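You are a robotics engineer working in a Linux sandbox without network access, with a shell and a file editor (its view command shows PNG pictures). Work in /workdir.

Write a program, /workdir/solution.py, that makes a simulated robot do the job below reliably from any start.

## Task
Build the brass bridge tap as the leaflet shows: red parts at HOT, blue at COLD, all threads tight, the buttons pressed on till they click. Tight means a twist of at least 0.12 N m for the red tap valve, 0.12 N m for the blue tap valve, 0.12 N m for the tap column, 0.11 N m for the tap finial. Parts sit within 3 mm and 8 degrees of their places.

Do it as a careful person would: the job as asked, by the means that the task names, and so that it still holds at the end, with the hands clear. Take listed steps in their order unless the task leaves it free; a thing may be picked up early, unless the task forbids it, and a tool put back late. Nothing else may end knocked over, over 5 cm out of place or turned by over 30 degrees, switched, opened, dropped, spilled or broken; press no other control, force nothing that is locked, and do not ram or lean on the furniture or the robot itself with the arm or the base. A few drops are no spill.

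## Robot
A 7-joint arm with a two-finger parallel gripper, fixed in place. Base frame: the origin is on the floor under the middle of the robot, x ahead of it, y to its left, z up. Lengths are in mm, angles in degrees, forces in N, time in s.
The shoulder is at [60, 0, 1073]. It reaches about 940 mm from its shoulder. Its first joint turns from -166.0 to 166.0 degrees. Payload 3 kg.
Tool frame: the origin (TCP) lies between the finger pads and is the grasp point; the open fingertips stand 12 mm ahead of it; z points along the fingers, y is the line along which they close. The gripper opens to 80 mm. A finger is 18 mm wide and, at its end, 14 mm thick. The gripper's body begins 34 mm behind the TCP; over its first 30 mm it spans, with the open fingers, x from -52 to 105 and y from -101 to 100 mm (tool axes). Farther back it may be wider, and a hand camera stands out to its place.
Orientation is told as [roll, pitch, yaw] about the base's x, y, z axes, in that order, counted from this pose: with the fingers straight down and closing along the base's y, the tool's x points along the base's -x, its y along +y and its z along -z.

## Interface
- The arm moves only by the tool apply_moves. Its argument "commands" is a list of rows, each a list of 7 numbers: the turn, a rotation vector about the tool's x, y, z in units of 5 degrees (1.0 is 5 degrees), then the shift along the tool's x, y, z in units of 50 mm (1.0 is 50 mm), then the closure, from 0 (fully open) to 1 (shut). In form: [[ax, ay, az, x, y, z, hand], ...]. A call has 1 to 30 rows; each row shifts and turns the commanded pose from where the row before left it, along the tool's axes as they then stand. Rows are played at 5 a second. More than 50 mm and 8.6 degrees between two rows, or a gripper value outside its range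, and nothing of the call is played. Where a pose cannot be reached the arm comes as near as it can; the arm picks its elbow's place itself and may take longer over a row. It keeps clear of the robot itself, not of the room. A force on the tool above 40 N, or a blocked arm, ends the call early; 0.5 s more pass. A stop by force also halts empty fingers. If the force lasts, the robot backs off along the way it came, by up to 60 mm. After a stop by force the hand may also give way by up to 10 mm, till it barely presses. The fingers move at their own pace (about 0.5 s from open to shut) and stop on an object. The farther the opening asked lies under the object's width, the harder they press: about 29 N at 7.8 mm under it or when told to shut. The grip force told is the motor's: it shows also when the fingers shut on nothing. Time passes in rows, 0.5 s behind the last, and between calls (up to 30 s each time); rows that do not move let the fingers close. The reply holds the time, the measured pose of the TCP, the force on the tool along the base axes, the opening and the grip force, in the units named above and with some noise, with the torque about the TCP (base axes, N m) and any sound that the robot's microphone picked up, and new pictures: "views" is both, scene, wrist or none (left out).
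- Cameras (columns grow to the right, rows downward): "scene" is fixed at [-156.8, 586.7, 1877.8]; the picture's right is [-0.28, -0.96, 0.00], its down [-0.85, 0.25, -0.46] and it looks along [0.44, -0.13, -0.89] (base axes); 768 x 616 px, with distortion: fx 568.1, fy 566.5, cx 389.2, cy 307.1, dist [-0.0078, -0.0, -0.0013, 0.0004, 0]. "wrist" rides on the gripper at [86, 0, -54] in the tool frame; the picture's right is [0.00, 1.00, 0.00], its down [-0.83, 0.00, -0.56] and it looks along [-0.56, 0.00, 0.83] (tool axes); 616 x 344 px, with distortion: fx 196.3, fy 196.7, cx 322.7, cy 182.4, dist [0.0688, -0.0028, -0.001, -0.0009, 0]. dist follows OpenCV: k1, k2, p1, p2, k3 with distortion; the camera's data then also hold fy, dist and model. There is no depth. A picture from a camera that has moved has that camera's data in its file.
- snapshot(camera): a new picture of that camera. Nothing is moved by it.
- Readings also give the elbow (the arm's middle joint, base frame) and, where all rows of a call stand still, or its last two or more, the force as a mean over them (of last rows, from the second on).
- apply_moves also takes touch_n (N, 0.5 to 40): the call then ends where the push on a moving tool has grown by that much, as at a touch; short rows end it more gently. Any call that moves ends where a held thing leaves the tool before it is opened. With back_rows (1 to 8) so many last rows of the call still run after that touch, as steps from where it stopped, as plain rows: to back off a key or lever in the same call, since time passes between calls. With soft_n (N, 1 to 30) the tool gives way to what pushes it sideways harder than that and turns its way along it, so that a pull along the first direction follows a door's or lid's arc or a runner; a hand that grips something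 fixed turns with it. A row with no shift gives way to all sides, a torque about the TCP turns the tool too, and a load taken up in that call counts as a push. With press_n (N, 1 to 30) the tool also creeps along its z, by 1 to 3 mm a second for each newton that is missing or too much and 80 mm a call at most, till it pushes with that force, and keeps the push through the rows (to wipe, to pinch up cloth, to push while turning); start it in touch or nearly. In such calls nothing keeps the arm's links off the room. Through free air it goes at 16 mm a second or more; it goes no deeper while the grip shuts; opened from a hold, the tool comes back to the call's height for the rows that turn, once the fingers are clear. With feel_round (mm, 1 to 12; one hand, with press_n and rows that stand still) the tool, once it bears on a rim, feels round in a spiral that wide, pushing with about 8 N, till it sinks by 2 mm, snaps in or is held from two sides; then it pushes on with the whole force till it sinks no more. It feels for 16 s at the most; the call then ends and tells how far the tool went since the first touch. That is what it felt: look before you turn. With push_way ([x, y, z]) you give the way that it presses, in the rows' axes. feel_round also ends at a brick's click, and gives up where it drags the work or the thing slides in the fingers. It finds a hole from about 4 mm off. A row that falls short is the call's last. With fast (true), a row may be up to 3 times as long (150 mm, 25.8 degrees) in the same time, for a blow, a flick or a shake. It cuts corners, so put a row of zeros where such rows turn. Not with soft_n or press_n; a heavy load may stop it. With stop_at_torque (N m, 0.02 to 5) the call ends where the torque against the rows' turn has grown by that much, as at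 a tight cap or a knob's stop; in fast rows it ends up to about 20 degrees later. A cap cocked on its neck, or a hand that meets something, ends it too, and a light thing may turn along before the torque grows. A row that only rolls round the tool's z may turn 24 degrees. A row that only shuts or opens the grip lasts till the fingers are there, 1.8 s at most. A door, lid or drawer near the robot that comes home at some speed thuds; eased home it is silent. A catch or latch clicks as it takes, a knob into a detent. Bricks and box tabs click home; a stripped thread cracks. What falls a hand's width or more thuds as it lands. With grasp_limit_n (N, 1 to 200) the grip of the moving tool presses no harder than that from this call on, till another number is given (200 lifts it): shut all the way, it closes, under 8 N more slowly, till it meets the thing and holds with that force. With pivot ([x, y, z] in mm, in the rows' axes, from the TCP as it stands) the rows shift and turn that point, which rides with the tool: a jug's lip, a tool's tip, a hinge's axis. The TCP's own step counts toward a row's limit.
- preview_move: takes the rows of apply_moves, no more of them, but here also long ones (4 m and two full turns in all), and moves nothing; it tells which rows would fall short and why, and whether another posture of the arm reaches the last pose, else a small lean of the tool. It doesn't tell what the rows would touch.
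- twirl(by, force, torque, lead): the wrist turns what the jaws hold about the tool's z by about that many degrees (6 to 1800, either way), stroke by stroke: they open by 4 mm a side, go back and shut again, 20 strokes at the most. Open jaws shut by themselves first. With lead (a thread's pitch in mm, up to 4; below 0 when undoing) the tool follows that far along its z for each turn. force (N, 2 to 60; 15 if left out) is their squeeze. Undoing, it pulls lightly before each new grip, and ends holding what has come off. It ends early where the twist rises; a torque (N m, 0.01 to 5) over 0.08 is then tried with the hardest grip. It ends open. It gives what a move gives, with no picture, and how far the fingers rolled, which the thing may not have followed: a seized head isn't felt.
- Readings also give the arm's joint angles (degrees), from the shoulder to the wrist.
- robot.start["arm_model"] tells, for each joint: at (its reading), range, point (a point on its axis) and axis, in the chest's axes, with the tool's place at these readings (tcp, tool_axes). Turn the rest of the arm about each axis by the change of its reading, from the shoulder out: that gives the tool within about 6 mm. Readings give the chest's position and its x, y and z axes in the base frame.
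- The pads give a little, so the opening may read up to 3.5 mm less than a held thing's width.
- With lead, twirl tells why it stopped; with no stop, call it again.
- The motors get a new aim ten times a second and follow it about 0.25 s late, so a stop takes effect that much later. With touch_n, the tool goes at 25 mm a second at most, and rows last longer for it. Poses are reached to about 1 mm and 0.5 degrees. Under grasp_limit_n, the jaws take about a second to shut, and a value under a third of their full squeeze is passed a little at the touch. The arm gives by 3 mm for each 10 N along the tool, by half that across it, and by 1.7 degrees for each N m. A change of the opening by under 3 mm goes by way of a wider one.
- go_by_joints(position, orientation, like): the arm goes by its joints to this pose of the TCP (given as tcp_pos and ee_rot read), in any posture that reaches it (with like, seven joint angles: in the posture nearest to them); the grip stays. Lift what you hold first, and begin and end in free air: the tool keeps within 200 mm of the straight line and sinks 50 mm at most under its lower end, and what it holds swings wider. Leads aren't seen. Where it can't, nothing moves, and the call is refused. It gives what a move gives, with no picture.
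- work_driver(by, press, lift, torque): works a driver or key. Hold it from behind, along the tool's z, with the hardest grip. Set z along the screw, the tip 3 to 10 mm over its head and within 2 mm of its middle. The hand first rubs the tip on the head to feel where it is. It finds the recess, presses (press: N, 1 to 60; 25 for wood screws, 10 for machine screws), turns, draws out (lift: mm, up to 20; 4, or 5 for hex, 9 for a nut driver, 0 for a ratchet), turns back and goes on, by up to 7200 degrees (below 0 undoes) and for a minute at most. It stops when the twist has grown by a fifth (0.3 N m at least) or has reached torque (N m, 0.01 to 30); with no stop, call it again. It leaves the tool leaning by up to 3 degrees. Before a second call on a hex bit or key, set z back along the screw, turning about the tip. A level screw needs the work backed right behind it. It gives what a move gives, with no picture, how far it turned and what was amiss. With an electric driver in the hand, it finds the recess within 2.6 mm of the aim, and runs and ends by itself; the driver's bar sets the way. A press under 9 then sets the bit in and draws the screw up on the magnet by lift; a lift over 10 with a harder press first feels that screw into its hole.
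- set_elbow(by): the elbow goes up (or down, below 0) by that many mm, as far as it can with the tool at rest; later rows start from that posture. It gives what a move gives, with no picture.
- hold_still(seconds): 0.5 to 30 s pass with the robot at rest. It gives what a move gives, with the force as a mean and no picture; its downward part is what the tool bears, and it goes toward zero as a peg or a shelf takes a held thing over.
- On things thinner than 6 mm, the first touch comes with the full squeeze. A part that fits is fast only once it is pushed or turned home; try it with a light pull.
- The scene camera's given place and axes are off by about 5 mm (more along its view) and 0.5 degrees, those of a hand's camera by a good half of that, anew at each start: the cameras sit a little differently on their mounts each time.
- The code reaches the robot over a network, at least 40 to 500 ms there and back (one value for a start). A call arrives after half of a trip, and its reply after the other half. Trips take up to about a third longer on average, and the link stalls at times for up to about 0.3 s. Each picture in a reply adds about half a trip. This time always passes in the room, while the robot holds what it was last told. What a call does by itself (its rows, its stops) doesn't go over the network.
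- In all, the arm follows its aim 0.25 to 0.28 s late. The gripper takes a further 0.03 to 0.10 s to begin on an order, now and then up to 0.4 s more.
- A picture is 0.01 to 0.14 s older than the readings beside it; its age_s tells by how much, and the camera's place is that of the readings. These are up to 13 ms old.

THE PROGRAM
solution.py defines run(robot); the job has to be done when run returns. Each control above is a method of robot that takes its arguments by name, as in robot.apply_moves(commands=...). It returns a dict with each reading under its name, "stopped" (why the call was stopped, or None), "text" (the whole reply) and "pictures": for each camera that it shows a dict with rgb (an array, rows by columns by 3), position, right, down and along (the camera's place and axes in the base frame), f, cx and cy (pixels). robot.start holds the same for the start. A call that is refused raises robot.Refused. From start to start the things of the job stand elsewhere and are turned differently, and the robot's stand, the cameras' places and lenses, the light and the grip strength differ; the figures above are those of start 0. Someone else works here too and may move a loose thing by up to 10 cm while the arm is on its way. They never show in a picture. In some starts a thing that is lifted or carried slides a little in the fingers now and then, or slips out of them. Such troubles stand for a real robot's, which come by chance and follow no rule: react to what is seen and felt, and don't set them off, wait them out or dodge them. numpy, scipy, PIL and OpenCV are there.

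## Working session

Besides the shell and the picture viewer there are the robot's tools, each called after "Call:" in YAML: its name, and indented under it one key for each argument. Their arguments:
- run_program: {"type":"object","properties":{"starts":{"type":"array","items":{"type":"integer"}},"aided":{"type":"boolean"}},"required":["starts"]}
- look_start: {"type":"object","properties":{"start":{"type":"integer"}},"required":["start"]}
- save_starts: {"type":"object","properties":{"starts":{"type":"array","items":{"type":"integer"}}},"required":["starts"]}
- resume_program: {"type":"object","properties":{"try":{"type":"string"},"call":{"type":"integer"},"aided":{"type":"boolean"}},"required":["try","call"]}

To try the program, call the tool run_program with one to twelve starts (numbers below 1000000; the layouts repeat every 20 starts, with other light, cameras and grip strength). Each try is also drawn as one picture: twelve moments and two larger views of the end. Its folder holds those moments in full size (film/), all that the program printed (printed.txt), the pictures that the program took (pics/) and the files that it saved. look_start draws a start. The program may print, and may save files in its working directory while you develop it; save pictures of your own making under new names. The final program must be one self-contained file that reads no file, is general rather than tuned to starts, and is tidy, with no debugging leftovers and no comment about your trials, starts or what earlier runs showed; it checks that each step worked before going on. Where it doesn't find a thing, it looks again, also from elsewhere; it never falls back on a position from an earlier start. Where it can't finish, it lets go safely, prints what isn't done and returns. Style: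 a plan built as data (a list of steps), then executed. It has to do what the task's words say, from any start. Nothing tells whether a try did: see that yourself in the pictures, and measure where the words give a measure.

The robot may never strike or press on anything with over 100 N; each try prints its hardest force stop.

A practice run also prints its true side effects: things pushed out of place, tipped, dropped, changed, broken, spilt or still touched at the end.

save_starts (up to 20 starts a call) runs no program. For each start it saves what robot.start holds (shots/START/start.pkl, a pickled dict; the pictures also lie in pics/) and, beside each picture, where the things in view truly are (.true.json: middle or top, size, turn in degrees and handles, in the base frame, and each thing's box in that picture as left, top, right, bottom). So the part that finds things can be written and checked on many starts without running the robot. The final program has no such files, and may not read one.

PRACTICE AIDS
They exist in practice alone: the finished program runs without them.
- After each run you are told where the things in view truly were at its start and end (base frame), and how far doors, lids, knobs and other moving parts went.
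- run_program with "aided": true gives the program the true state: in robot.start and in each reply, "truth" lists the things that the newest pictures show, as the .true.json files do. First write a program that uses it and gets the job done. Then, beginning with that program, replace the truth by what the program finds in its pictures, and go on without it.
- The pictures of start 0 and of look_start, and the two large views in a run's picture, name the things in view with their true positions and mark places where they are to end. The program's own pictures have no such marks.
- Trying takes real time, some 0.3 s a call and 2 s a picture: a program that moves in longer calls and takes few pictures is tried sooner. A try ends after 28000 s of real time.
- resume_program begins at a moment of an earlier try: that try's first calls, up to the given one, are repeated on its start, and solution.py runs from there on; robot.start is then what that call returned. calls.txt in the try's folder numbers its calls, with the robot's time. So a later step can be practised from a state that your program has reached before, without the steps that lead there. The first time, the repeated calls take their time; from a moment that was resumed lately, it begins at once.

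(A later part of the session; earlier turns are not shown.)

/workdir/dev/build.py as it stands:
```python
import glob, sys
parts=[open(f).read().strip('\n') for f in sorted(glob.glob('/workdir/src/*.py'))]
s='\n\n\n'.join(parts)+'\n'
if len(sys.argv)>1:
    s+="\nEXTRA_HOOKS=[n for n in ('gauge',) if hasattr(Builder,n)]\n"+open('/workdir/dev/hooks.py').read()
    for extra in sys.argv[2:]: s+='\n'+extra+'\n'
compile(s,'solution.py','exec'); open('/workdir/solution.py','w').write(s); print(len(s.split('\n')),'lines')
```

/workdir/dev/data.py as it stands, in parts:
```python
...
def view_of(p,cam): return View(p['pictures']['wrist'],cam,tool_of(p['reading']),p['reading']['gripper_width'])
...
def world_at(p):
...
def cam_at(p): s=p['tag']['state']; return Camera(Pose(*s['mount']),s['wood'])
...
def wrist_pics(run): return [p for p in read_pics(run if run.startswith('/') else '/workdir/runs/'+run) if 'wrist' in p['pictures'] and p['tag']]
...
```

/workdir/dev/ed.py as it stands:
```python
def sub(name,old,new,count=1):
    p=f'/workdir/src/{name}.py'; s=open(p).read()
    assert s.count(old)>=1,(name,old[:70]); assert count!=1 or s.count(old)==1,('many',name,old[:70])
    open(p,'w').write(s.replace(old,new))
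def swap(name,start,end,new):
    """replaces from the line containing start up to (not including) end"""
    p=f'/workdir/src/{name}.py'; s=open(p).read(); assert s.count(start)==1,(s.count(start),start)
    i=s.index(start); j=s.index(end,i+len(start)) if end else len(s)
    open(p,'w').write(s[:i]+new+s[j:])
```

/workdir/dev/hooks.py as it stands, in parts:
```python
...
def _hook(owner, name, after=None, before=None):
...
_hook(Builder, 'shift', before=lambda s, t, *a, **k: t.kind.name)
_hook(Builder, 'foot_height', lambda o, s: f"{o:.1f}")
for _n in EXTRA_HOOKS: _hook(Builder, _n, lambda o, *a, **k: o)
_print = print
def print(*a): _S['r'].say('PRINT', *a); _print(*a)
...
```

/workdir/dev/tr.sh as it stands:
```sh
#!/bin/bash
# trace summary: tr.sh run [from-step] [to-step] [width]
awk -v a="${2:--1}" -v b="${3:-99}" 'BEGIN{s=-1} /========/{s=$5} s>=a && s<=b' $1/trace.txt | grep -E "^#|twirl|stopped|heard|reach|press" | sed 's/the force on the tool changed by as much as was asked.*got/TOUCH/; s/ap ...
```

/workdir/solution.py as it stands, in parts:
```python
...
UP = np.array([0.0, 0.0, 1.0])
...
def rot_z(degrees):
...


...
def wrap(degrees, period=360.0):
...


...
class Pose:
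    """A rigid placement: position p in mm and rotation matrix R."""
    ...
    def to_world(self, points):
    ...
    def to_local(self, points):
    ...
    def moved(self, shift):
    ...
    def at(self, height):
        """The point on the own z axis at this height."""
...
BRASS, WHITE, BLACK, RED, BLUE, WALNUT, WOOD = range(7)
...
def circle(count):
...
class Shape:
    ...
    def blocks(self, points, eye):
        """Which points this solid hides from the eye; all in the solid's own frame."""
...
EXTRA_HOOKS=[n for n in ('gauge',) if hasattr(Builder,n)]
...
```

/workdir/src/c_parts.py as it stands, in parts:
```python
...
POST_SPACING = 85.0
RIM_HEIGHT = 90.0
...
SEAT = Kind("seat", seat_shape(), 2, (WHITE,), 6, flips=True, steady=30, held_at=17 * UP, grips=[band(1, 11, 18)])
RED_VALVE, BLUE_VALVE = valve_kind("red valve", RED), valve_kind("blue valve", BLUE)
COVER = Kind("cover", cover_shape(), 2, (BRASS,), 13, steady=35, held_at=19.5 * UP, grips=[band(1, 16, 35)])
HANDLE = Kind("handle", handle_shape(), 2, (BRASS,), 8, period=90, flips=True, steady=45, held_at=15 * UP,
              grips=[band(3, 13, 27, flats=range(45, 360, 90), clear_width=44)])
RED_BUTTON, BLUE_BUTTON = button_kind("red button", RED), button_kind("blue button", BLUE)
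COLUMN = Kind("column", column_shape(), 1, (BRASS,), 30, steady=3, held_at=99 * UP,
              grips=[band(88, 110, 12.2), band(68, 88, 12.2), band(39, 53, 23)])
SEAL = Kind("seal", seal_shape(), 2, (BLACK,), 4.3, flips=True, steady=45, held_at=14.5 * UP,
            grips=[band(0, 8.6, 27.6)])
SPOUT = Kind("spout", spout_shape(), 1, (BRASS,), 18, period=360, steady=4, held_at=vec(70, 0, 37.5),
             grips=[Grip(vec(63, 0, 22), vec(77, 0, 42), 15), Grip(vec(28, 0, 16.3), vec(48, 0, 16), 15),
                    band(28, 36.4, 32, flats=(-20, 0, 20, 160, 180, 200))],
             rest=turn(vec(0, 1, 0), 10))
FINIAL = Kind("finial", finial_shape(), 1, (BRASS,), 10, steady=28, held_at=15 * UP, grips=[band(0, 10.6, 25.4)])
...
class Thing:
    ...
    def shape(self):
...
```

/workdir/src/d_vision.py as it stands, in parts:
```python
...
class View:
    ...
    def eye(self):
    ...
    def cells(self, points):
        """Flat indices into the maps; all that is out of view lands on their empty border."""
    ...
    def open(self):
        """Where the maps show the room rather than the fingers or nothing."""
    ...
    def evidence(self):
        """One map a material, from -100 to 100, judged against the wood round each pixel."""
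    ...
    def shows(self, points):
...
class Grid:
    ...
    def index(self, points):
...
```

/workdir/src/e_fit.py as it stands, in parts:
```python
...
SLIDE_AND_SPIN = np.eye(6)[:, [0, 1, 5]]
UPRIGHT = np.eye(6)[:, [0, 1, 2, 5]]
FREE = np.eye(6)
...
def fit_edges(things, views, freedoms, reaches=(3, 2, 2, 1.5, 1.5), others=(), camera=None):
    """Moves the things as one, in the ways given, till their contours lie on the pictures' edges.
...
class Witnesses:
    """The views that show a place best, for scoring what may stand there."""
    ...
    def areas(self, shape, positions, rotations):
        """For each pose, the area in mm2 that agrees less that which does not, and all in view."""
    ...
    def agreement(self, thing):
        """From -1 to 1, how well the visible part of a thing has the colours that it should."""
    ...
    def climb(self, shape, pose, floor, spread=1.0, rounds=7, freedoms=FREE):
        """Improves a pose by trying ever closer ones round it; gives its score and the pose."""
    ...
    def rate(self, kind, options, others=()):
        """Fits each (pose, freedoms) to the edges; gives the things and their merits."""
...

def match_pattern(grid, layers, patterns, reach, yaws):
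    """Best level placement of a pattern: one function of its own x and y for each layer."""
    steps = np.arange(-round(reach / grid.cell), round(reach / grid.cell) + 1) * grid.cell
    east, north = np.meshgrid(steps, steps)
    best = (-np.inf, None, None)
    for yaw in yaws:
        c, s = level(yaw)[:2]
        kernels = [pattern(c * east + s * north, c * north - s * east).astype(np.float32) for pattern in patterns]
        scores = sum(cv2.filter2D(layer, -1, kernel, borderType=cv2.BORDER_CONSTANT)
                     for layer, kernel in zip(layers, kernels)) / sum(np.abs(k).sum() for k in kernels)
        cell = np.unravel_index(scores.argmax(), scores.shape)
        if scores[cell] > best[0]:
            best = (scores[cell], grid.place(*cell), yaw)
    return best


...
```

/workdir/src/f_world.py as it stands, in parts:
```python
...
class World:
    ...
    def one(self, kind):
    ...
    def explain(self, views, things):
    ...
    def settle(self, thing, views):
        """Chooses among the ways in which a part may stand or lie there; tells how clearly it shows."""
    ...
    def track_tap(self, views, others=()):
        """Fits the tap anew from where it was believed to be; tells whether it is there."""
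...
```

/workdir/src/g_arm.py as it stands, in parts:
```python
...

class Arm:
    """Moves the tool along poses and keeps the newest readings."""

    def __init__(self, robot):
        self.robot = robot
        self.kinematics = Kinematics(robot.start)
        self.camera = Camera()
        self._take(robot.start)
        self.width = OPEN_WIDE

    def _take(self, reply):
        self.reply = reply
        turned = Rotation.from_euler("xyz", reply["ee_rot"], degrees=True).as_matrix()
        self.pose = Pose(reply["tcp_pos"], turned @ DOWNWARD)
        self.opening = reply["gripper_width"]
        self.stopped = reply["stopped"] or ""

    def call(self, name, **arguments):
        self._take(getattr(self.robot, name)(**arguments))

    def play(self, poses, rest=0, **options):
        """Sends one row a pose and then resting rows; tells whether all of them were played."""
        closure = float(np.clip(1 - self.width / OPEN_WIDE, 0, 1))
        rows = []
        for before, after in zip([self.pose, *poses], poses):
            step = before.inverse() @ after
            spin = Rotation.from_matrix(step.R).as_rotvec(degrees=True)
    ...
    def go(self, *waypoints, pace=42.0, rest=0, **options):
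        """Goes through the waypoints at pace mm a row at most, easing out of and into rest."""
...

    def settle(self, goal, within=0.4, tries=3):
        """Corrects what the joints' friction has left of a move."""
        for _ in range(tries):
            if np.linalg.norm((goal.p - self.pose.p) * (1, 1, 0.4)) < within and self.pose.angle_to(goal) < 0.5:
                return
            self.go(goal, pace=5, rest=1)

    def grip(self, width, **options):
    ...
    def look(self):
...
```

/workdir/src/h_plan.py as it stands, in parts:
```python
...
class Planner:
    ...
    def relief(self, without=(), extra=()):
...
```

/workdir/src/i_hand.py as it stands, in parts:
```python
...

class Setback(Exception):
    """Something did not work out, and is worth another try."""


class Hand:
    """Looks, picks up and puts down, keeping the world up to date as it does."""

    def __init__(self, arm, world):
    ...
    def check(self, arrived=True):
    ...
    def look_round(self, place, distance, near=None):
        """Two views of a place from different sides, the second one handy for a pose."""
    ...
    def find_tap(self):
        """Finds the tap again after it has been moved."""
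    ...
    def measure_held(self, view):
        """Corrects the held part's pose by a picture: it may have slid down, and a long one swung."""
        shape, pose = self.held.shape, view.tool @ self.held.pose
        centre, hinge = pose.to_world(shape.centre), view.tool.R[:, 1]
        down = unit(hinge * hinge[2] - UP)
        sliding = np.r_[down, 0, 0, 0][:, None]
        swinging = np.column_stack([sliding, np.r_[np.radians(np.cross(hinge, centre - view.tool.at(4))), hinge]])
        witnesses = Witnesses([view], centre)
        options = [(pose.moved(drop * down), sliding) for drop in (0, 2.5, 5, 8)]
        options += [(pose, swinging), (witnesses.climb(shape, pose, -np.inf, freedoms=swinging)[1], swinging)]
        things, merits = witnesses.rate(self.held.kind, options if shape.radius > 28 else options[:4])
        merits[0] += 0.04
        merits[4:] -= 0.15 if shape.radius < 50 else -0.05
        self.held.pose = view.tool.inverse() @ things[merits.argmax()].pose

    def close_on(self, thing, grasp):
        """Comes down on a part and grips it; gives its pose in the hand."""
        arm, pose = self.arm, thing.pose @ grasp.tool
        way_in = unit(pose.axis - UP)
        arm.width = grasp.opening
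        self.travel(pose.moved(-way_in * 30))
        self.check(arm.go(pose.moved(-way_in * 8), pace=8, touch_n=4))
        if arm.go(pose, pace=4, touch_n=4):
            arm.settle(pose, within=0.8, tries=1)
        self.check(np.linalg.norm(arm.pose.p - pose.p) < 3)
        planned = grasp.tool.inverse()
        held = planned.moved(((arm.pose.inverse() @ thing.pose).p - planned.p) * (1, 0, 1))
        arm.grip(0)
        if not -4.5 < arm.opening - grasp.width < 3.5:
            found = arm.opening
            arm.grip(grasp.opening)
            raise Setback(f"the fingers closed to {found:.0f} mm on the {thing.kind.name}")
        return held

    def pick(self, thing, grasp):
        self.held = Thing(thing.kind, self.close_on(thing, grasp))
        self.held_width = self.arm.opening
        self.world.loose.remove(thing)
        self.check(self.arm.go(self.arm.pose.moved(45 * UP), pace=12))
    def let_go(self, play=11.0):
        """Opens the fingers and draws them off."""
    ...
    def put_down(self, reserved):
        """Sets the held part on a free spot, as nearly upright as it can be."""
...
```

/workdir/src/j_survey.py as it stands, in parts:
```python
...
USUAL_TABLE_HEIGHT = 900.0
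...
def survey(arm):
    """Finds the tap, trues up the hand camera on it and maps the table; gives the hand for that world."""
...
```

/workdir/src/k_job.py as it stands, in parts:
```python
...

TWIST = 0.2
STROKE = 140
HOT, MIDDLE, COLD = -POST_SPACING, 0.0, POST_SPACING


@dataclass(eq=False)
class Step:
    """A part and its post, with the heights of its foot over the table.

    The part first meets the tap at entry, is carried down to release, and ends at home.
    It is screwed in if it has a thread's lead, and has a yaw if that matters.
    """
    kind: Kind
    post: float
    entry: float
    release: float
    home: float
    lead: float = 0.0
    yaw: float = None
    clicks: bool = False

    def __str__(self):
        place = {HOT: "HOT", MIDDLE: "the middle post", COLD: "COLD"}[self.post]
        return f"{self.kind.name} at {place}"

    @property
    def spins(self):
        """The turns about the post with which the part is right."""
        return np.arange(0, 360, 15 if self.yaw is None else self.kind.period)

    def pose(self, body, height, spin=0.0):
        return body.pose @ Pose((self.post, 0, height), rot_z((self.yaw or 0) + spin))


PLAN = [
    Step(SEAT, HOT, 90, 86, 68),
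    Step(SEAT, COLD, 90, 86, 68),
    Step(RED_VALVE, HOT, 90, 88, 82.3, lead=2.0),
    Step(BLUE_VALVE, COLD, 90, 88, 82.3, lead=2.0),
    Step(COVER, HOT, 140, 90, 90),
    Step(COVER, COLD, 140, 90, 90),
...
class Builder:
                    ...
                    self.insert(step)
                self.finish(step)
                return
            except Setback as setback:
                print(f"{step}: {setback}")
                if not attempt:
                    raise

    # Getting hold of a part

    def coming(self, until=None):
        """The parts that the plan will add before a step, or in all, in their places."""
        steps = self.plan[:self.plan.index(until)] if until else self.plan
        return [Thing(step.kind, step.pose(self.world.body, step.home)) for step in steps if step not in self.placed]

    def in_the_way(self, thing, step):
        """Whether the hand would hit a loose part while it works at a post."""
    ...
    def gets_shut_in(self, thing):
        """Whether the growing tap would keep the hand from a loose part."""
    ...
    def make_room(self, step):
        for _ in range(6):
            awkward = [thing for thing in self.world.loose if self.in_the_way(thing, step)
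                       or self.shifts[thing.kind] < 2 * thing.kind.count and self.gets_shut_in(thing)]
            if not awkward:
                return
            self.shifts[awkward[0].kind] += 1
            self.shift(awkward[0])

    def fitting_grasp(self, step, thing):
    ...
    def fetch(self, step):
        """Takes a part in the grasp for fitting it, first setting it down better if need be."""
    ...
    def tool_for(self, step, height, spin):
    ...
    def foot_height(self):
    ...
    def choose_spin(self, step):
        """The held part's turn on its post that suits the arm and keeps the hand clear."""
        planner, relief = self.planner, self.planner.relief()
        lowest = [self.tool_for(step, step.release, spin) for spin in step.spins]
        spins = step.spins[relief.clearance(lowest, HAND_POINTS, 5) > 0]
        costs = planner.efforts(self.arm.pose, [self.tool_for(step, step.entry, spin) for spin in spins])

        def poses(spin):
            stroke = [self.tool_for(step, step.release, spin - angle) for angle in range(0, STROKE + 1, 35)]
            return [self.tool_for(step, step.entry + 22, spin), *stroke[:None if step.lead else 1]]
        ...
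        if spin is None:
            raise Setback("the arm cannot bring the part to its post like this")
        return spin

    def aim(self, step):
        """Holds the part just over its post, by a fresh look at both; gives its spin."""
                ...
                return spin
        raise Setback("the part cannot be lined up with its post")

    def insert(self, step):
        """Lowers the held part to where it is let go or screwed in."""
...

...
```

```bash
cd /workdir && python - <<'EOF'
import sys; sys.path.insert(0,'dev')
from ed import *
swap('k_job','TWIST = 0.2','    # Getting hold of a part','''TWIST = 0.2
STROKE = 140
HOT, MIDDLE, COLD = -POST_SPACING, 0.0, POST_SPACING


@dataclass(eq=False)
class Step:
    """A part and its post, with the heights of its foot over the table.

    The part first meets the tap at entry and stays on by itself below safe. The hand takes it down
    to release, and it ends at home. It is screwed in if it has a lead, and has a yaw if that matters.
    """
    kind: Kind
    post: float
    entry: float
    safe: float
    release: float
    home: float
    lead: float = 0.0
    yaw: float = None
    clicks: bool = False

    def __str__(self):
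        place = {HOT: "HOT", MIDDLE: "the middle post", COLD: "COLD"}[self.post]
        return f"{self.kind.name} at {place}"

    @property
    def spins(self):
        """The turns about the post with which the part is right."""
        return np.arange(0, 360, 15 if self.yaw is None else self.kind.period)

    @property
    def falls(self):
        """Whether the part goes the last of its way by its weight."""
        return self.release > self.home and not self.lead

    def pose(self, body, height, spin=0.0):
        return body.pose @ Pose((self.post, 0, height), rot_z((self.yaw or 0) + spin))

    def spin_of(self, body, pose):
        """How far a part is turned about the post, and the nearest turn with which it is right."""
        spin = pose.yaw - body.pose.yaw - (self.yaw or 0)
        return spin, spin if self.yaw is None else spin - wrap(spin, self.kind.period)


PLAN = [
    Step(SEAT, HOT, entry=90, safe=88, release=86, home=68),
    Step(SEAT, COLD, entry=90, safe=88, release=86, home=68),
    Step(RED_VALVE, HOT, entry=90, safe=89.3, release=88, home=82.3, lead=2.0),
    Step(BLUE_VALVE, COLD, entry=90, safe=89.3, release=88, home=82.3, lead=2.0),
    Step(COVER, HOT, entry=140, safe=110, release=90, home=90),
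    Step(COVER, COLD, entry=140, safe=110, release=90, home=90),
    Step(HANDLE, HOT, entry=140, safe=128, release=117, home=117, yaw=0),
    Step(HANDLE, COLD, entry=140, safe=128, release=117, home=117, yaw=0),
    Step(RED_BUTTON, HOT, entry=140, safe=136.5, release=133, home=133, clicks=True),
    Step(BLUE_BUTTON, COLD, entry=140, safe=136.5, release=133, home=133, clicks=True),
    Step(COLUMN, MIDDLE, entry=90, safe=89.3, release=88, home=82.3, lead=2.0),
    Step(SEAL, MIDDLE, entry=210, safe=203, release=168, home=145.3),
    Step(SPOUT, MIDDLE, entry=210, safe=170, release=154, home=154, yaw=-90),
    Step(SEAL, MIDDLE, entry=210, safe=203, release=190.4, home=190.4),
    Step(FINIAL, MIDDLE, entry=210, safe=209.3, release=208, home=200, lead=1.0),
]


class Builder:
    """Carries out the steps of a plan one by one."""

    def __init__(self, hand, plan):
        self.hand, self.arm, self.world, self.planner = hand, hand.arm, hand.world, hand.planner
        self.plan = plan
        self.placed = {}
        self.begun, self.fast, self.done = set(), set(), set()
        self.shifts = Counter()

    def build(self):
        for step in self.plan:
            self.carry_out(step)
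        for _ in range(2):
            for step in self.disturbed():
                self.carry_out(step)
            else:
                return

    def carry_out(self, step):
        """Works at a step till a look at its post shows that it is done."""
        for _ in range(10):
            try:
                if self.hand.held:
                    self.hand.put_down(self.coming())
                if step in self.begun and self.examine(step):
                    return
                if step in self.placed:
                    self.retake(step)
                else:
                    self.make_room(step)
                    self.fetch(step)
                    self.insert(step)
                self.fasten(step)
                if self.confirm(step, [self.withdraw(step)]):
                    return
            except Setback as setback:
                print(f"{step}: {setback}")
        raise Setback(f"the {step} does not come right")

''')
sub('k_job','''        for _ in range(2):
            for step in self.disturbed():
                self.carry_out(step)
            else:
                return
''','''        for _ in range(2):
            disturbed = self.disturbed()
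            if not disturbed:
                return
            for step in disturbed:
                self.carry_out(step)
''')
sub('k_job','''            awkward = [thing for thing in self.world.loose if self.in_the_way(thing, step)
                       or self.shifts[thing.kind] < 2 * thing.kind.count and self.gets_shut_in(thing)]
''','''            awkward = [thing for thing in self.world.loose if self.shifts[thing.kind] < 3 * thing.kind.count
                       and (self.in_the_way(thing, step) or self.gets_shut_in(thing))]
''')
swap('k_job','    def insert(self, step):',None,'''    def lower(self, step, spin, feel=True):
        """Takes the held part down its post; tells whether it may then be let go."""
        hand, arm = self.hand, self.arm
        unhindered = arm.go(self.tool_for(step, step.release - (1 if step.falls else 5), spin), pace=2.5, touch_n=5)
        hand.check()
        if unhindered:
            return step.falls
        if self.foot_height() > step.release + 1.3 and (feel or self.foot_height() < step.entry - 4):
            arm.play([], rest=10, press_n=5, feel_round=3)
            hand.check()
            if step.lead and "it sank" in arm.stopped:
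                return self.foot_height() < step.entry + 1
        return self.foot_height() < step.safe

    def insert(self, step):
        self.begun.add(step)
        self.arm.heard.clear()
        for attempt in range(3):
            if self.lower(step, self.aim(step), feel=attempt > 0):
                return self.note(step, step.pose(self.world.body, step.home))
            self.hand.check(self.arm.go(self.arm.pose.moved((step.entry + 8 - self.foot_height()) * UP), pace=4))
        raise Setback("it does not go onto its post")

    def retake(self, step):
        """Grips a part that sits wrong on its post, and turns and pushes it home."""
        hand, arm, part = self.hand, self.arm, self.placed[step]
        stack = [self.placed[other] for other in self.plan[self.plan.index(step):]
                 if other.post == step.post and other in self.placed]
        grasp = self.planner.fitting_grasp(part, arm.pose, self.planner.relief(stack))
        if not grasp:
            raise Setback("it cannot be gripped on its post")
        hand.close_on(part, grasp)
        try:
            if step.lead and step in self.fast:
                self.fast.remove(step)
                arm.call("twirl", by=-720, force=30, torque=2 * TWIST, lead=-step.lead)
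                raise Setback("it was tight before it was home")
            spin, right = step.spin_of(self.world.body, part.pose)
            arm.go(*[self.tool_for(step, self.foot_height(), angle)
                     for angle in np.linspace(spin, right, int(abs(right - spin) / 5) + 2)], pace=3, touch_n=7)
            arm.heard.clear()
            self.lower(step, right)
        except Setback:
            hand.let_go()
            raise

    # Making it fast

    def fasten(self, step):
        """Screws the held part in or presses it on, if it needs that, and opens the fingers."""
        arm = self.arm
        self.hand.held = None
        if step.lead:
            return self.tighten(step)
        for force in (8, 18) if step.clicks else ():
            if "snap" not in arm.heard:
                arm.play([], rest=12, press_n=force)
        if "snap" in arm.heard:
            self.fast.add(step)
        arm.grip(arm.opening + 9)

    def tighten(self, step):
        arm = self.arm
        for _ in range(6):
            arm.call("twirl", by=1800, force=15, torque=TWIST, lead=step.lead)
            arm.width = arm.opening
            if "rose to the torque" in arm.stopped:
                return self.fast.add(step)
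        raise Setback("it does not get tight")

    def withdraw(self, step):
        """Rises from a post and looks down at it."""
        rise = max(step.entry + 50 - (self.arm.pose.p[2] - self.world.floor), 30)
        self.hand.check(self.arm.go(self.arm.pose.moved(rise * UP), pace=14, rest=1))
        return self.arm.look()

    # Checking

    def note(self, step, pose):
        """Keeps in mind where a step's part sits on the tap, or with no pose that it is not there."""
        if step in self.placed:
            self.world.tap.remove(self.placed.pop(step))
        if pose is not None:
            self.placed[step] = Thing(step.kind, pose)
            self.world.tap.append(self.placed[step])

    def gauge(self, step, views):
        """The pose in which the views show a step's part on its post, or None."""
        world, kind = self.world, step.kind
        others = [thing for thing in world.tap if thing is not self.placed.get(step)]
        spins = [0] if step.yaw is None else range(0, kind.period, 6)
        poses = [step.pose(world.body, height, spin) for height in np.arange(step.home, step.entry + 3, 3.5)
                 for spin in spins]
        world.explain(views, [])
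        pose = find_on_post(kind, poses, views, others, step.yaw is not None)
        if pose is None and kind is SEAT and shows_in_bore(poses[0].at(kind.shape.high[2]), views, world.body):
            return poses[0]
        return pose

    def is_right(self, step, pose):
        spin, right = step.spin_of(self.world.body, pose)
        low_enough = pose.p[2] - self.world.floor < (step.release if step.falls else step.home) + 2.3
        fast_enough = step in self.fast or not (step.lead or step.clicks)
        return low_enough and fast_enough and abs(spin - right) < 4 and pose.tilt < 6

    def confirm(self, step, views, final=False):
        """Whether the views show a step as done. Only final ones may tell that its part is gone."""
        pose = self.gauge(step, views) if self.world.track_tap(views) or final else None
        if pose is not None or final:
            self.note(step, pose)
        self.done.discard(step)
        if pose is not None and self.is_right(step, pose):
            self.done.add(step)
        return step in self.done

    def examine(self, step):
        """Looks at a post from two sides, and round it if the part is not there."""
        hand, world = self.hand, self.world
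        for attempt in range(2):
            place = step.pose(world.body, max(step.home, RIM_HEIGHT)).to_world(step.kind.shape.centre)
            views = hand.look_round(place, 125 + 1.2 * step.kind.shape.radius)
            if attempt or world.track_tap(views):
                break
            hand.find_tap()
        if not self.confirm(step, views, final=True) and step not in self.placed:
            self.begun.discard(step)
            self.fast.discard(step)
            hand.lost_at = place if hand.lost_at is None else hand.lost_at
        return step in self.done

    def disturbed(self):
        """Takes a last look at the parts that can turn or come off; gives the steps that need work."""
        views = self.hand.look_round(self.world.body.pose.at(160), 260)
        topmost = {step.post: step for step in self.plan}.values()
        return [step for step in self.plan
                if (step.yaw is not None or step in topmost) and not self.confirm(step, views)]

    def stand_clear(self):
        """Sets down what is still held and takes the hand up out of the way."""
        hand, arm = self.hand, self.arm
        try:
            if hand.held:
                hand.put_down([])
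        except Setback:
            arm.go(arm.pose.moved((self.world.floor - arm.pose.p[2]) * UP), pace=4, touch_n=3)
            hand.let_go()
        arm.go(arm.pose.moved(max(self.world.floor + 340 - arm.pose.p[2], 0) * UP), pace=20)


def run(robot):
    arm = Arm(robot)
    hand = first_look(arm)
    if hand is None:
        print("Not done: the tap body was not found, so no part is fitted.")
        return
    builder = Builder(hand, PLAN)
    try:
        builder.build()
    except Setback as setback:
        print(f"Giving up: {setback}")
    finally:
        builder.stand_clear()
        undone = [str(step) for step in PLAN if step not in builder.done]
        print("Not done: " + ", ".join(undone) if undone else "The tap is built.")
''')
sub('k_job','''            raise Setback("the arm cannot bring the part to its post like this")''','''            raise Setback("the arm cannot bring it to its post like this")''')
sub('k_job','"the part cannot be lined up with its post"','"it cannot be lined up with its post"')
sub('k_job','"""Looks at a post from two sides, and round it if the part is not there."""','"""Looks closely at a post from two sides; tells whether the step is done."""')
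s=open('src/j_survey.py').read().rstrip('\n')+'''


def first_look(arm):
    """Surveys the table, again if that goes wrong; gives the hand for the job, or None."""
    for _ in range(3):
        try:
            return survey(arm)
        except Setback as setback:
            print(f"first look: {setback}")
            arm.go(arm.pose.moved(max(USUAL_TABLE_HEIGHT + 300 - arm.pose.p[2], 0) * UP), pace=20)
    return None
'''
open('src/j_survey.py','w').write(s)
sub('e_fit','def match_pattern(','''def find_on_post(kind, poses, views, others, spin_matters):
    """Fits a part from the first and the likeliest of some poses on a post; None if it is not there."""
    witnesses = Witnesses(views, poses[0].at(kind.anchor), spread=15)
    if not witnesses.views:
        return None
    scores = witnesses.areas(kind.shape, [pose.p for pose in poses], [pose.R for pose in poses])[0]
    freedoms = RISE_AND_SPIN if spin_matters else RISE
    options = [(poses[i], freedoms) for i in [0, *np.argsort(-scores)[:7]]]
    options.append((witnesses.climb(kind.shape, options[1][0], -np.inf)[1], FREE))
    things, merits = witnesses.rate(kind, options, others)
    merits[0] += 0.05
    merits[-1] -= 0.25 if len(views) > 1 and things[-1].pose.tilt > 8 else np.inf
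    best = things[merits.argmax()]
    return best.pose if witnesses.agreement(best) + fit_edges([best], views, freedoms, (1.5,), others) > 0.78 else None


def shows_in_bore(place, views, body):
    """Whether something that is not brass lies at a place down in one of the body's bores."""
    disc = place + np.insert(np.vstack([circle(16) * radius for radius in (2.5, 5.5, 7.5)]), 2, 0, axis=1)
    brass = []
    for view in views:
        seen = view.shows(disc) & ~body.shape.blocks(body.pose.to_local(disc), body.pose.to_local(view.eye))
        brass.extend(view.evidence[BRASS].ravel()[view.cells(disc[seen])])
    return len(brass) > 8 and np.mean(brass) < 25


def match_pattern(''')
sub('e_fit','UPRIGHT = np.eye','RISE = np.eye(6)[:, [2]]\nRISE_AND_SPIN = np.eye(6)[:, [2, 5]]\nUPRIGHT = np.eye')
# arm
sub('g_arm','''class Arm:
    """Moves the tool along poses and keeps the newest readings."""
''','''class Setback(Exception):
    """Something did not work out, and is worth another try."""


class Arm:
    """Moves the tool along poses, and keeps the newest readings and the sounds heard."""
''')
sub('i_hand','''class Setback(Exception):
    """Something did not work out, and is worth another try."""


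''','')
sub('g_arm','''        self._take(robot.start)
''','''        self.heard = set()
        self._take(robot.start)
''')
sub('g_arm','''        self.stopped = reply["stopped"] or ""

    def call(self, name, **arguments):
        self._take(getattr(self.robot, name)(**arguments))
''','''        self.stopped = reply["stopped"] or ""
        for line in reply["text"].splitlines():
            if line.startswith("heard:"):
                self.heard.update(line.replace(",", " ").split()[1:])

    def call(self, name, **arguments):
        try:
            self._take(getattr(self.robot, name)(**arguments))
        except self.robot.Refused as refusal:
            raise Setback(f"{name} was refused: {refusal}") from refusal
''')
sub('g_arm','def settle(self, goal, within=0.4, tries=3)','def settle(self, goal, within=0.55, tries=3)')
sub('i_hand','''        """Comes down on a part and grips it; gives its pose in the hand."""''','''        """Comes down on a part and grips it."""''')
sub('i_hand','''        return held

    def pick(self, thing, grasp):
        self.held = Thing(thing.kind, self.close_on(thing, grasp))
        self.held_width = self.arm.opening
''','''        self.held, self.held_width = Thing(thing.kind, held), arm.opening

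    def pick(self, thing, grasp):
        self.close_on(thing, grasp)
''')
sub('i_hand','for drop in (0, 2.5, 5, 8)]','for drop in (0, 2.5, 5, 8, -3)]')
sub('i_hand','else options[:4])','else options[:5])')
sub('i_hand','merits[4:] -=','merits[5:] -=')
EOF
python - <<'EOF'
s=open('/workdir/dev/hooks.py').read()
s=s.replace("for _n in EXTRA_HOOKS: _hook(Builder, _n, lambda o, *a, **k: o)\n","""def _gauged(o, s, step, views):
    if o is None: return f'{step} None views={len(views)}'
    a, b = step.spin_of(s.world.body, o)
    return f'{step} dz={o.p[2] - s.world.floor - step.home:.1f} yaw={a - b:.1f} tilt={o.tilt:.0f} views={len(views)}'
_hook(Builder, 'gauge', _gauged)
_hook(Builder, 'retake', before=lambda s, t: str(t))
_hook(Builder, 'lower', lambda o, s, *a, **k: f"{o} foot={_plain_foot(s):.1f}")
""").replace("""_hook(Builder, 'foot_height', lambda o, s: f"{o:.1f}")\n""","_plain_foot = Builder.foot_height\n")
open('/workdir/dev/hooks.py','w').write(s)
s=open('/workdir/dev/build.py').read().replace('''"\\nEXTRA_HOOKS=[n for n in ('gauge',) if hasattr(Builder,n)]\\n"+''','')
open('/workdir/dev/build.py','w').write(s)
EOF
cat > tmp/i4.py <<'EOF'
import sys; sys.path.insert(0,'/workdir/dev')
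from data import *
class H: arm=planner=None
for run in sys.argv[1:]:
  for p in wrist_pics(run):
    if p['tag']['by'][0]=='finish':
        W=world_at(p); v=view_of(p,cam_at(p)); k=p['tag']['step']; step=PLAN[k]
        H.world=W; B=Builder(H,PLAN); W.tap=[W.body]
        for s in PLAN[:k+1]: B.note(s,s.pose(W.body,s.home))
        W.track_tap([v]); t0=time.time(); o=B.gauge(step,[v])
        nxt=[s for s in PLAN[k+1:] if s.post==step.post]
        print(p['n'],step.kind.name,o and round(o.p[2]-W.floor-step.home,1),round(time.time()-t0,1),nxt and B.gauge(nxt[0],[v]),end='; ')
EOF
python tmp/i4.py 012_start38 012_start29; python dev/build.py dev
```

```text
57 seat None 0.6 None; 76 seat 0.0 0.4 None; 100 red valve -0.4 0.4 None; 194 blue valve -0.6 0.4 None; 217 cover -0.5 0.6 None; 285 cover -0.1 0.7 None; 311 handle -0.5 0.6 None; 51 seat 0.0 0.4 None; 90 seat 0.0 0.4 None; 115 red valve 0.2 0.4 None; 142 blue valve -0.1 0.4 None; 161 cover 1.3 0.5 None; 181 cover 0.6 0.6 None; 201 handle -0.6 0.7 None; 225 handle -0.3 0.7 None; 280 red button -0.4 0.3 []; 330 blue button None 0.4 []; 354 column -0.4 1.3 None; 407 seal 1.0 0.5 None; 2319 lines
```

Call:
run_program:
  starts: [40,42,49,54]
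  aided: true

```text
start 40: the program ran to its end; ended at 2540 s after 885 calls; force stops 0; side effects: none; picture: runs/013_start40/film.png
truly, at the start (base frame, mm): bridge tap body middle [494.0, 590.0, 949.0], turned -28.0 degrees; valve seat middle [435.0, 472.0, 910.0], turned -123.0 degrees; valve cover middle [404.0, 411.0, 917.0], turned -165.0 degrees; cross handle middle [589.0, 235.0, 924.0], turned -13.0 degrees; valve seat middle [186.0, 654.0, 928.0], turned 85.0 degrees; valve cover middle [426.0, 338.0, 917.0], turned 180.0 degrees; cross handle middle [694.0, 124.0, 912.0], turned -112.0 degrees; spout seal middle [501.0, 329.0, 920.0], turned -23.0 degrees; swan spout middle [661.0, 364.0, 948.0], turned 45.0 degrees; spout seal middle [598.0, 355.0, 920.0], turned -83.0 degrees; red tap valve middle [351.0, 477.0, 933.0], turned 7.0 degrees; red tap button middle [318.0, 669.0, 930.0], turned -117.0 degrees; blue tap valve middle [71.0, 733.0, 933.0], turned -81.0 degrees; blue tap button middle [245.0, 556.0, 912.0], turned -4.0 degrees; tap column middle [404.0, 778.0, 968.0], turned -138.0 degrees; tap finial middle [260.0, 841.0, 921.0], turned -107.0 degrees
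truly, at the end (base frame, mm): bridge tap body middle [494.0, 588.0, 949.0], turned -30.0 degrees; valve cover middle [568.0, 546.0, 1007.0], turned -143.0 degrees; cross handle middle [420.0, 630.0, 1029.0], turned 60.0 degrees; valve cover middle [420.0, 630.0, 1007.0], turned -116.0 degrees; cross handle middle [568.0, 546.0, 1029.0], turned -120.0 degrees; spout seal middle [501.0, 329.0, 920.0], turned -23.0 degrees; swan spout middle [428.0, 626.0, 1111.0], turned -120.0 degrees; spout seal middle [493.0, 589.0, 1054.0], turned -22.0 degrees; red tap button middle [420.0, 630.0, 1045.0], turned -87.0 degrees; blue tap button middle [568.0, 547.0, 1045.0], turned 20.0 degrees; tap column middle [494.0, 588.0, 1050.0], turned 11.0 degrees; tap finial middle [260.0, 841.0, 921.0], turned -107.0 degrees
blue valve at COLD: the blue valve slipped out of the fingers
blue valve at COLD: the blue valve cannot be got hold of
column at the middle post: it does not get tight
spout at the middle post: no spout is to be seen
spout at the middle post: no spout is to be seen
spout at the middle post: no spout is to be seen
spout at the middle post: no spout is to be seen
spout at the middle post: no spout is to be seen
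spout at the middle post: no spout is to be seen
Giving up: the spout at the middle post does not come right
Not done: spout at the middle post, seal at the middle post, finial at the middle post

start 42: the program ran to its end; ended at 1602 s after 689 calls; force stops 0; side effects: bt spout on the floor; picture: runs/013_start42/film.png
truly, at the start (base frame, mm): bridge tap body middle [298.0, 523.0, 949.0], turned -41.0 degrees; valve seat middle [223.0, 779.0, 910.0], turned -58.0 degrees; valve cover middle [387.0, 265.0, 929.0], turned -83.0 degrees; cross handle middle [477.0, 233.0, 924.0], turned -30.0 degrees; valve seat middle [142.0, 838.0, 910.0], turned 96.0 degrees; valve cover middle [518.0, 487.0, 917.0], turned 10.0 degrees; cross handle middle [557.0, 80.0, 912.0], turned 164.0 degrees; spout seal middle [432.0, 306.0, 920.0], turned -133.0 degrees; swan spout middle [551.0, 330.0, 948.0], turned 48.0 degrees; spout seal middle [675.0, 264.0, 916.0], turned -114.0 degrees; red tap valve middle [183.0, 456.0, 933.0], turned -125.0 degrees; red tap button middle [121.0, 723.0, 930.0], turned -29.0 degrees; blue tap valve middle [315.0, 333.0, 933.0], turned 179.0 degrees; blue tap button middle [72.0, 591.0, 930.0], turned -83.0 degrees; tap column middle [-14.0, 753.0, 968.0], turned 77.0 degrees; tap finial middle [343.0, 663.0, 921.0], turned 139.0 degrees
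truly, at the end (base frame, mm): bridge tap body middle [297.0, 522.0, 949.0], turned -41.0 degrees; valve cover middle [233.0, 578.0, 1007.0], turned -88.0 degrees; cross handle middle [233.0, 578.0, 1029.0], turned -41.0 degrees; valve cover middle [361.0, 466.0, 1007.0], turned 52.0 degrees; cross handle middle [361.0, 465.0, 1029.0], turned -132.0 degrees; spout seal middle [297.0, 521.0, 1054.0], turned -68.0 degrees; swan spout middle [-123.0, 341.0, 13.0], turned -84.0 degrees; spout seal middle [675.0, 264.0, 916.0], turned -114.0 degrees; red tap button middle [233.0, 578.0, 1045.0], turned -24.0 degrees; blue tap button middle [361.0, 465.0, 1045.0], turned -116.0 degrees; tap column middle [297.0, 522.0, 1050.0], turned -177.0 degrees; tap finial middle [83.0, 653.0, 939.0], turned 119.0 degrees
spout at the middle post: it does not go onto its post
spout at the middle post: it cannot be lined up with its post
spout at the middle post: it cannot be lined up with its post
spout at the middle post: the fingers closed to 0 mm on the spout
spout at the middle post: no spout is to be seen
spout at the middle post: no spout is to be seen
spout at the middle post: no spout is to be seen
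spout at the middle post: no spout is to be seen
spout at the middle post: no spout is to be seen
Giving up: the spout at the middle post does not come right
Not done: spout at the middle post, seal at the middle post, finial at the middle post

start 49: the program ran to its end; ended at 1077 s after 359 calls; force stops 0; side effects: none; picture: runs/013_start49/film.png
truly, at the start (base frame, mm): bridge tap body middle [384.0, 531.0, 949.0], turned -42.0 degrees; valve seat middle [309.0, 740.0, 910.0], turned -85.0 degrees; valve cover middle [657.0, 312.0, 929.0], turned -49.0 degrees; cross handle middle [449.0, 319.0, 924.0], turned -41.0 degrees; valve seat middle [151.0, 607.0, 928.0], turned 45.0 degrees; valve cover middle [337.0, 347.0, 917.0], turned -131.0 degrees; cross handle middle [660.0, 165.0, 912.0], turned 40.0 degrees; spout seal middle [676.0, 435.0, 908.0], turned -123.0 degrees; swan spout middle [446.0, 622.0, 929.0], turned -130.0 degrees; spout seal middle [508.0, 370.0, 920.0], turned 1.0 degrees; red tap valve middle [267.0, 501.0, 933.0], turned -45.0 degrees; red tap button middle [113.0, 798.0, 912.0], turned -130.0 degrees; blue tap valve middle [300.0, 413.0, 933.0], turned -128.0 degrees; blue tap button middle [62.0, 680.0, 930.0], turned -108.0 degrees; tap column middle [9.0, 722.0, 968.0], turned 158.0 degrees; tap finial middle [101.0, 562.0, 921.0], turned -179.0 degrees
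truly, at the end (base frame, mm): bridge tap body middle [384.0, 529.0, 949.0], turned -42.0 degrees; valve cover middle [320.0, 586.0, 1007.0], turned 62.0 degrees; cross handle middle [321.0, 586.0, 1029.0], turned -42.0 degrees; valve cover middle [446.0, 471.0, 1007.0], turned -99.0 degrees; cross handle middle [446.0, 472.0, 1029.0], turned 48.0 degrees; spout seal middle [384.0, 529.0, 1054.0], turned -40.0 degrees; swan spout middle [417.0, 663.0, 929.0], turned -138.0 degrees; spout seal middle [508.0, 370.0, 920.0], turned 1.0 degrees; red tap button middle [321.0, 586.0, 1045.0], turned -148.0 degrees; blue tap button middle [447.0, 472.0, 1045.0], turned -71.0 degrees; tap column middle [384.0, 529.0, 1050.0], turned -93.0 degrees; tap finial middle [101.0, 562.0, 921.0], turned -179.0 degrees; leaflet middle [552.0, 745.0, 1037.0], turned -40.0 degrees; parts board middle [552.0, 304.0, 924.0], turned -45.0 degrees; parts block middle [163.0, 686.0, 913.0], turned -45.0 degrees
seat at HOT: the spout slipped out of the fingers
seat at COLD: the spout slipped out of the fingers
spout at the middle post: there is no way to grasp the spout
spout at the middle post: there is no way to grasp the spout
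spout at the middle post: there is no way to grasp the spout
spout at the middle post: there is no way to grasp the spout
spout at the middle post: there is no way to grasp the spout
spout at the middle post: there is no way to grasp the spout
spout at the middle post: there is no way to grasp the spout
spout at the middle post: there is no way to grasp the spout
spout at the middle post: there is no way to grasp the spout
spout at the middle post: there is no way to grasp the spout
Giving up: the spout at the middle post does not come right
Not done: spout at the middle post, seal at the middle post, finial at the middle post

start 54: the program ran to its end; ended at 2648 s after 878 calls; force stops 0; side effects: none; picture: runs/013_start54/film.png
truly, at the start (base frame, mm): bridge tap body middle [445.0, 517.0, 949.0], turned -44.0 degrees; valve seat middle [443.0, 665.0, 910.0], turned 124.0 degrees; valve cover middle [443.0, 374.0, 917.0], turned -121.0 degrees; cross handle middle [607.0, 312.0, 924.0], turned 69.0 degrees; valve seat middle [347.0, 763.0, 910.0], turned 60.0 degrees; valve cover middle [617.0, 122.0, 917.0], turned -138.0 degrees; cross handle middle [684.0, 226.0, 924.0], turned -53.0 degrees; spout seal middle [631.0, 188.0, 920.0], turned 104.0 degrees; swan spout middle [783.0, 429.0, 929.0], turned 18.0 degrees; spout seal middle [539.0, 361.0, 920.0], turned -107.0 degrees; red tap valve middle [393.0, 403.0, 933.0], turned 63.0 degrees; red tap button middle [420.0, 713.0, 912.0], turned 36.0 degrees; blue tap valve middle [342.0, 442.0, 933.0], turned 42.0 degrees; blue tap button middle [293.0, 629.0, 912.0], turned 30.0 degrees; tap column middle [284.0, 519.0, 968.0], turned -16.0 degrees; tap finial middle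 [251.0, 569.0, 921.0], turned 148.0 degrees
truly, at the end (base frame, mm): bridge tap body middle [445.0, 517.0, 949.0], turned -44.0 degrees; valve cover middle [505.0, 458.0, 1007.0], turned -135.0 degrees; cross handle middle [506.0, 458.0, 1029.0], turned 45.0 degrees; valve cover middle [385.0, 577.0, 1007.0], turned -44.0 degrees; cross handle middle [385.0, 576.0, 1029.0], turned -44.0 degrees; spout seal middle [446.0, 518.0, 1063.0], turned 78.0 degrees; swan spout middle [398.0, 467.0, 1100.0], turned -43.0 degrees; spout seal middle [446.0, 518.0, 1054.0], turned -131.0 degrees; red tap button middle [385.0, 577.0, 1045.0], turned 33.0 degrees; blue tap button middle [506.0, 458.0, 1045.0], turned -77.0 degrees; tap column middle [445.0, 517.0, 1050.0], turned 94.0 degrees; tap finial middle [251.0, 569.0, 921.0], turned 148.0 degrees
column at the middle post: it does not get tight
spout at the middle post: the spout slipped out of the fingers
seal at the middle post: no seal is to be seen
seal at the middle post: no seal is to be seen
seal at the middle post: no seal is to be seen
seal at the middle post: no seal is to be seen
seal at the middle post: no seal is to be seen
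seal at the middle post: no seal is to be seen
seal at the middle post: no seal is to be seen
seal at the middle post: no seal is to be seen
seal at the middle post: no seal is to be seen
seal at the middle post: no seal is to be seen
Giving up: the seal at the middle post does not come right
Not done: seal at the middle post, finial at the middle post
```

```bash
cd /workdir && bash dev/tr.sh runs/013_start40 10 12 200 | grep -v "track_tap True" | head -50 | sed 's/by=1800 force=15 torqu=0.2//'
```

```text
# > carry_out ======== 10 column at the middle post t=1052.3 cpu=300
# < inspect column c=[250.2,692.,986.1] tilt=0 m=0.43 err=[0.2,1.,0.1] truetilt=0 cpu=4.6
# > pick column cost=0.0 open=26.2 lean=0
# < pick held p=[-0.6,0.,99.] tilt=[0.,0.,0.] w=12.4
# < measure_held held p=[-1.3,-0.,98.3] tilt=[-0.,-0.4,0.]
458 n=6 touch=5 t=1083.0 p=[493.9,588.4,1090.7] F=[-1.4,-5.0,-3.1] T=[0.18,-0.01,0.02] w=12.4 g=28.6 stopped in row 5: TOUCH
# < lower True foot=88.3
459 twirl  lead=2.0 t=1143.7 p=[493.2,588.1,1085.5] F=[-0.4,-0.1,-0.1] T=[-0.02,0.0,-0.02] w=21.7 g=0.1  fingers rolled: 1040.0 strokes: 7
460 twirl  lead=2.0 t=1209.5 p=[489.6,591.7,1087.0] F=[0.5,-0.4,-0.6] T=[0.05,-0.04,0.01] w=21.7 g=0.0  fingers rolled: 900.0 strokes: 6
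461 twirl  lead=2.0 t=1235.0 p=[495.9,587.8,1087.2] F=[0.5,1.0,-0.6] T=[0.02,0.01,0.03] w=21.7 g=0.1  fingers rolled: 134.0 strokes: 3 stopped: it turns too hard, or the stro
462 twirl  lead=2.0 t=1302.4 p=[494.1,587.0,1090.5] F=[-0.6,0.9,0.2] T=[-0.02,-0.03,0.0] w=21.7 g=0.0  fingers rolled: 940.0 strokes: 6
463 twirl  lead=2.0 t=1366.7 p=[493.2,587.6,1091.9] F=[0.0,0.3,1.2] T=[0.01,0.01,0.01] w=21.7 g=0.0  fingers rolled: 900.0 strokes: 6
464 twirl  lead=2.0 t=1431.9 p=[497.3,584.0,1092.9] F=[-0.3,-0.2,-0.3] T=[0.0,0.01,0.02] w=21.7 g=0.1  fingers rolled: 900.0 strokes: 6
# PRINT column at the middle post: it does not get tight
# < gauge column at the middle post dz=-0.4 yaw=0.0 tilt=0 views=2
# > retake column at the middle post
# < lower False foot=82.1
476 twirl  lead=2.0 t=1514.4 p=[494.6,586.8,1086.2] F=[1.1,1.1,0.5] T=[-0.01,0.02,0.02] w=21.6 g=0.1  fingers rolled: 900.0 strokes: 6
477 twirl  lead=2.0 t=1581.7 p=[496.1,585.3,1088.2] F=[0.6,-0.2,0.2] T=[-0.03,0.03,0.02] w=21.6 g=0.1  fingers rolled: 900.0 strokes: 6
478 twirl  lead=2.0 t=1608.5 p=[491.7,588.5,1089.2] F=[-0.7,-0.2,0.5] T=[-0.01,-0.02,-0.05] w=21.5 g=0.1  fingers rolled: 149.0 strokes: 3 stopped: the twist at the wrist ros
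# < gauge column at the middle post dz=-0.1 yaw=0.0 tilt=0 views=1
# > carry_out ======== 11 seal at the middle post t=1610.2 cpu=310
# < inspect seal c=[598.4,355.8,920.4] tilt=0 m=0.50 err=[0.4,0.8,0.4] truetilt=0 cpu=3.3
# > pick seal cost=3.4 open=41.6 lean=0
# < pick held p=[-0.5,0.,14.3] tilt=[0.,0.,0.] w=26.6
# < measure_held held p=[-0.5,-0.,13.1] tilt=[0.,0.,0.]
497 n=21 touch=5 t=1642.0 p=[493.8,588.5,1117.6] F=[0.4,-0.2,0.1] T=[-0.01,0.0,-0.02] w=26.6 g=28.6 stopped in row 9: TOUCH
498 n=10 press=5 feel_=3 t=1648.9 p=[493.0,588.4,1080.4] F=[-0.4,-0.4,0.2] T=[0.01,-0.02,-0.01] w=26.6 g=28.8  the tool went since the first touch: [-0.4, -0.4, -36.9] stopped in row 10: it sank and b
# < lower True foot=163.2
# < gauge seal at the middle post dz=-0.2 yaw=0.0 tilt=0 views=1
# > carry_out ======== 12 spout at the middle post t=1652.5 cpu=316
# < inspect spout c=[662.2,363.9,942.6] tilt=5 m=0.18 err=[1.2,-0.1,-5.4] truetilt=4 cpu=2.7
# > pick spout cost=0.0 open=29 lean=5
# < pick held p=[70.2,0.,38.1] tilt=[0.,0.,0.] w=15.5
# < measure_held held p=[64.4,-0.,59.2] tilt=[0.,-8.6,0.]
# < measure_held held p=[63.9,-0.,70.3] tilt=[0.,-7.,0.]
# < measure_held held p=[64.1,0.,69.2] tilt=[0.,-6.9,0.]
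521 n=27 touch=5 t=1693.7 p=[457.9,526.6,1140.3] F=[0.2,-1.0,-1.3] T=[-0.07,0.0,0.01] w=15.5 g=28.5 stopped in row 18: TOUCH
522 n=10 press=5 feel_=3 t=1698.0 p=[456.6,524.5,1128.9] F=[-0.2,-0.7,-1.7] T=[-0.06,0.0,0.01] w=15.5 g=28.8  the tool went since the first touch: [-1.5, -2.2, -10.7] stopped in row 10: it sank and be
# < lower True foot=166.9
# < gauge spout at the middle post None views=1
# < gauge spout at the middle post dz=5.1 yaw=4.6 tilt=10 views=2 cpu=1.9
# > retake spout at the middle post
534 n=8 touch=7 t=1719.2 p=[461.4,529.9,1100.1] F=[0.3,3.1,-1.5] T=[-0.04,0.01,0.06] w=15.2 g=29.5 stopped in row 8: TOUCH
535 n=6 touch=5 t=1720.6 p=[460.8,530.1,1098.2] F=[0.4,4.2,-1.7] T=[-0.01,-0.01,0.11] w=15.2 g=29.1 stopped in row 4: TOUCH
536 n=10 press=5 feel_=3 t=1725.8 p=[464.1,533.7,1080.6] F=[1.0,2.1,0.9] T=[0.02,-0.04,0.04] w=15.2 g=28.8  the tool went since the first touch: [2.1, 3.2, -12.1] stopped in row 10: it sank and bears 
# < lower True foot=143.7
538 n=8 t=1729.4 p=[464.3,533.8,1162.8] F=[0.4,-0.2,0.3] T=[0.01,-0.02,0.02] w=24.6 g=0.0 heard: thud
# < gauge spout at the middle post None views=1
# < gauge spout at the middle post None views=2 cpu=1.7
```

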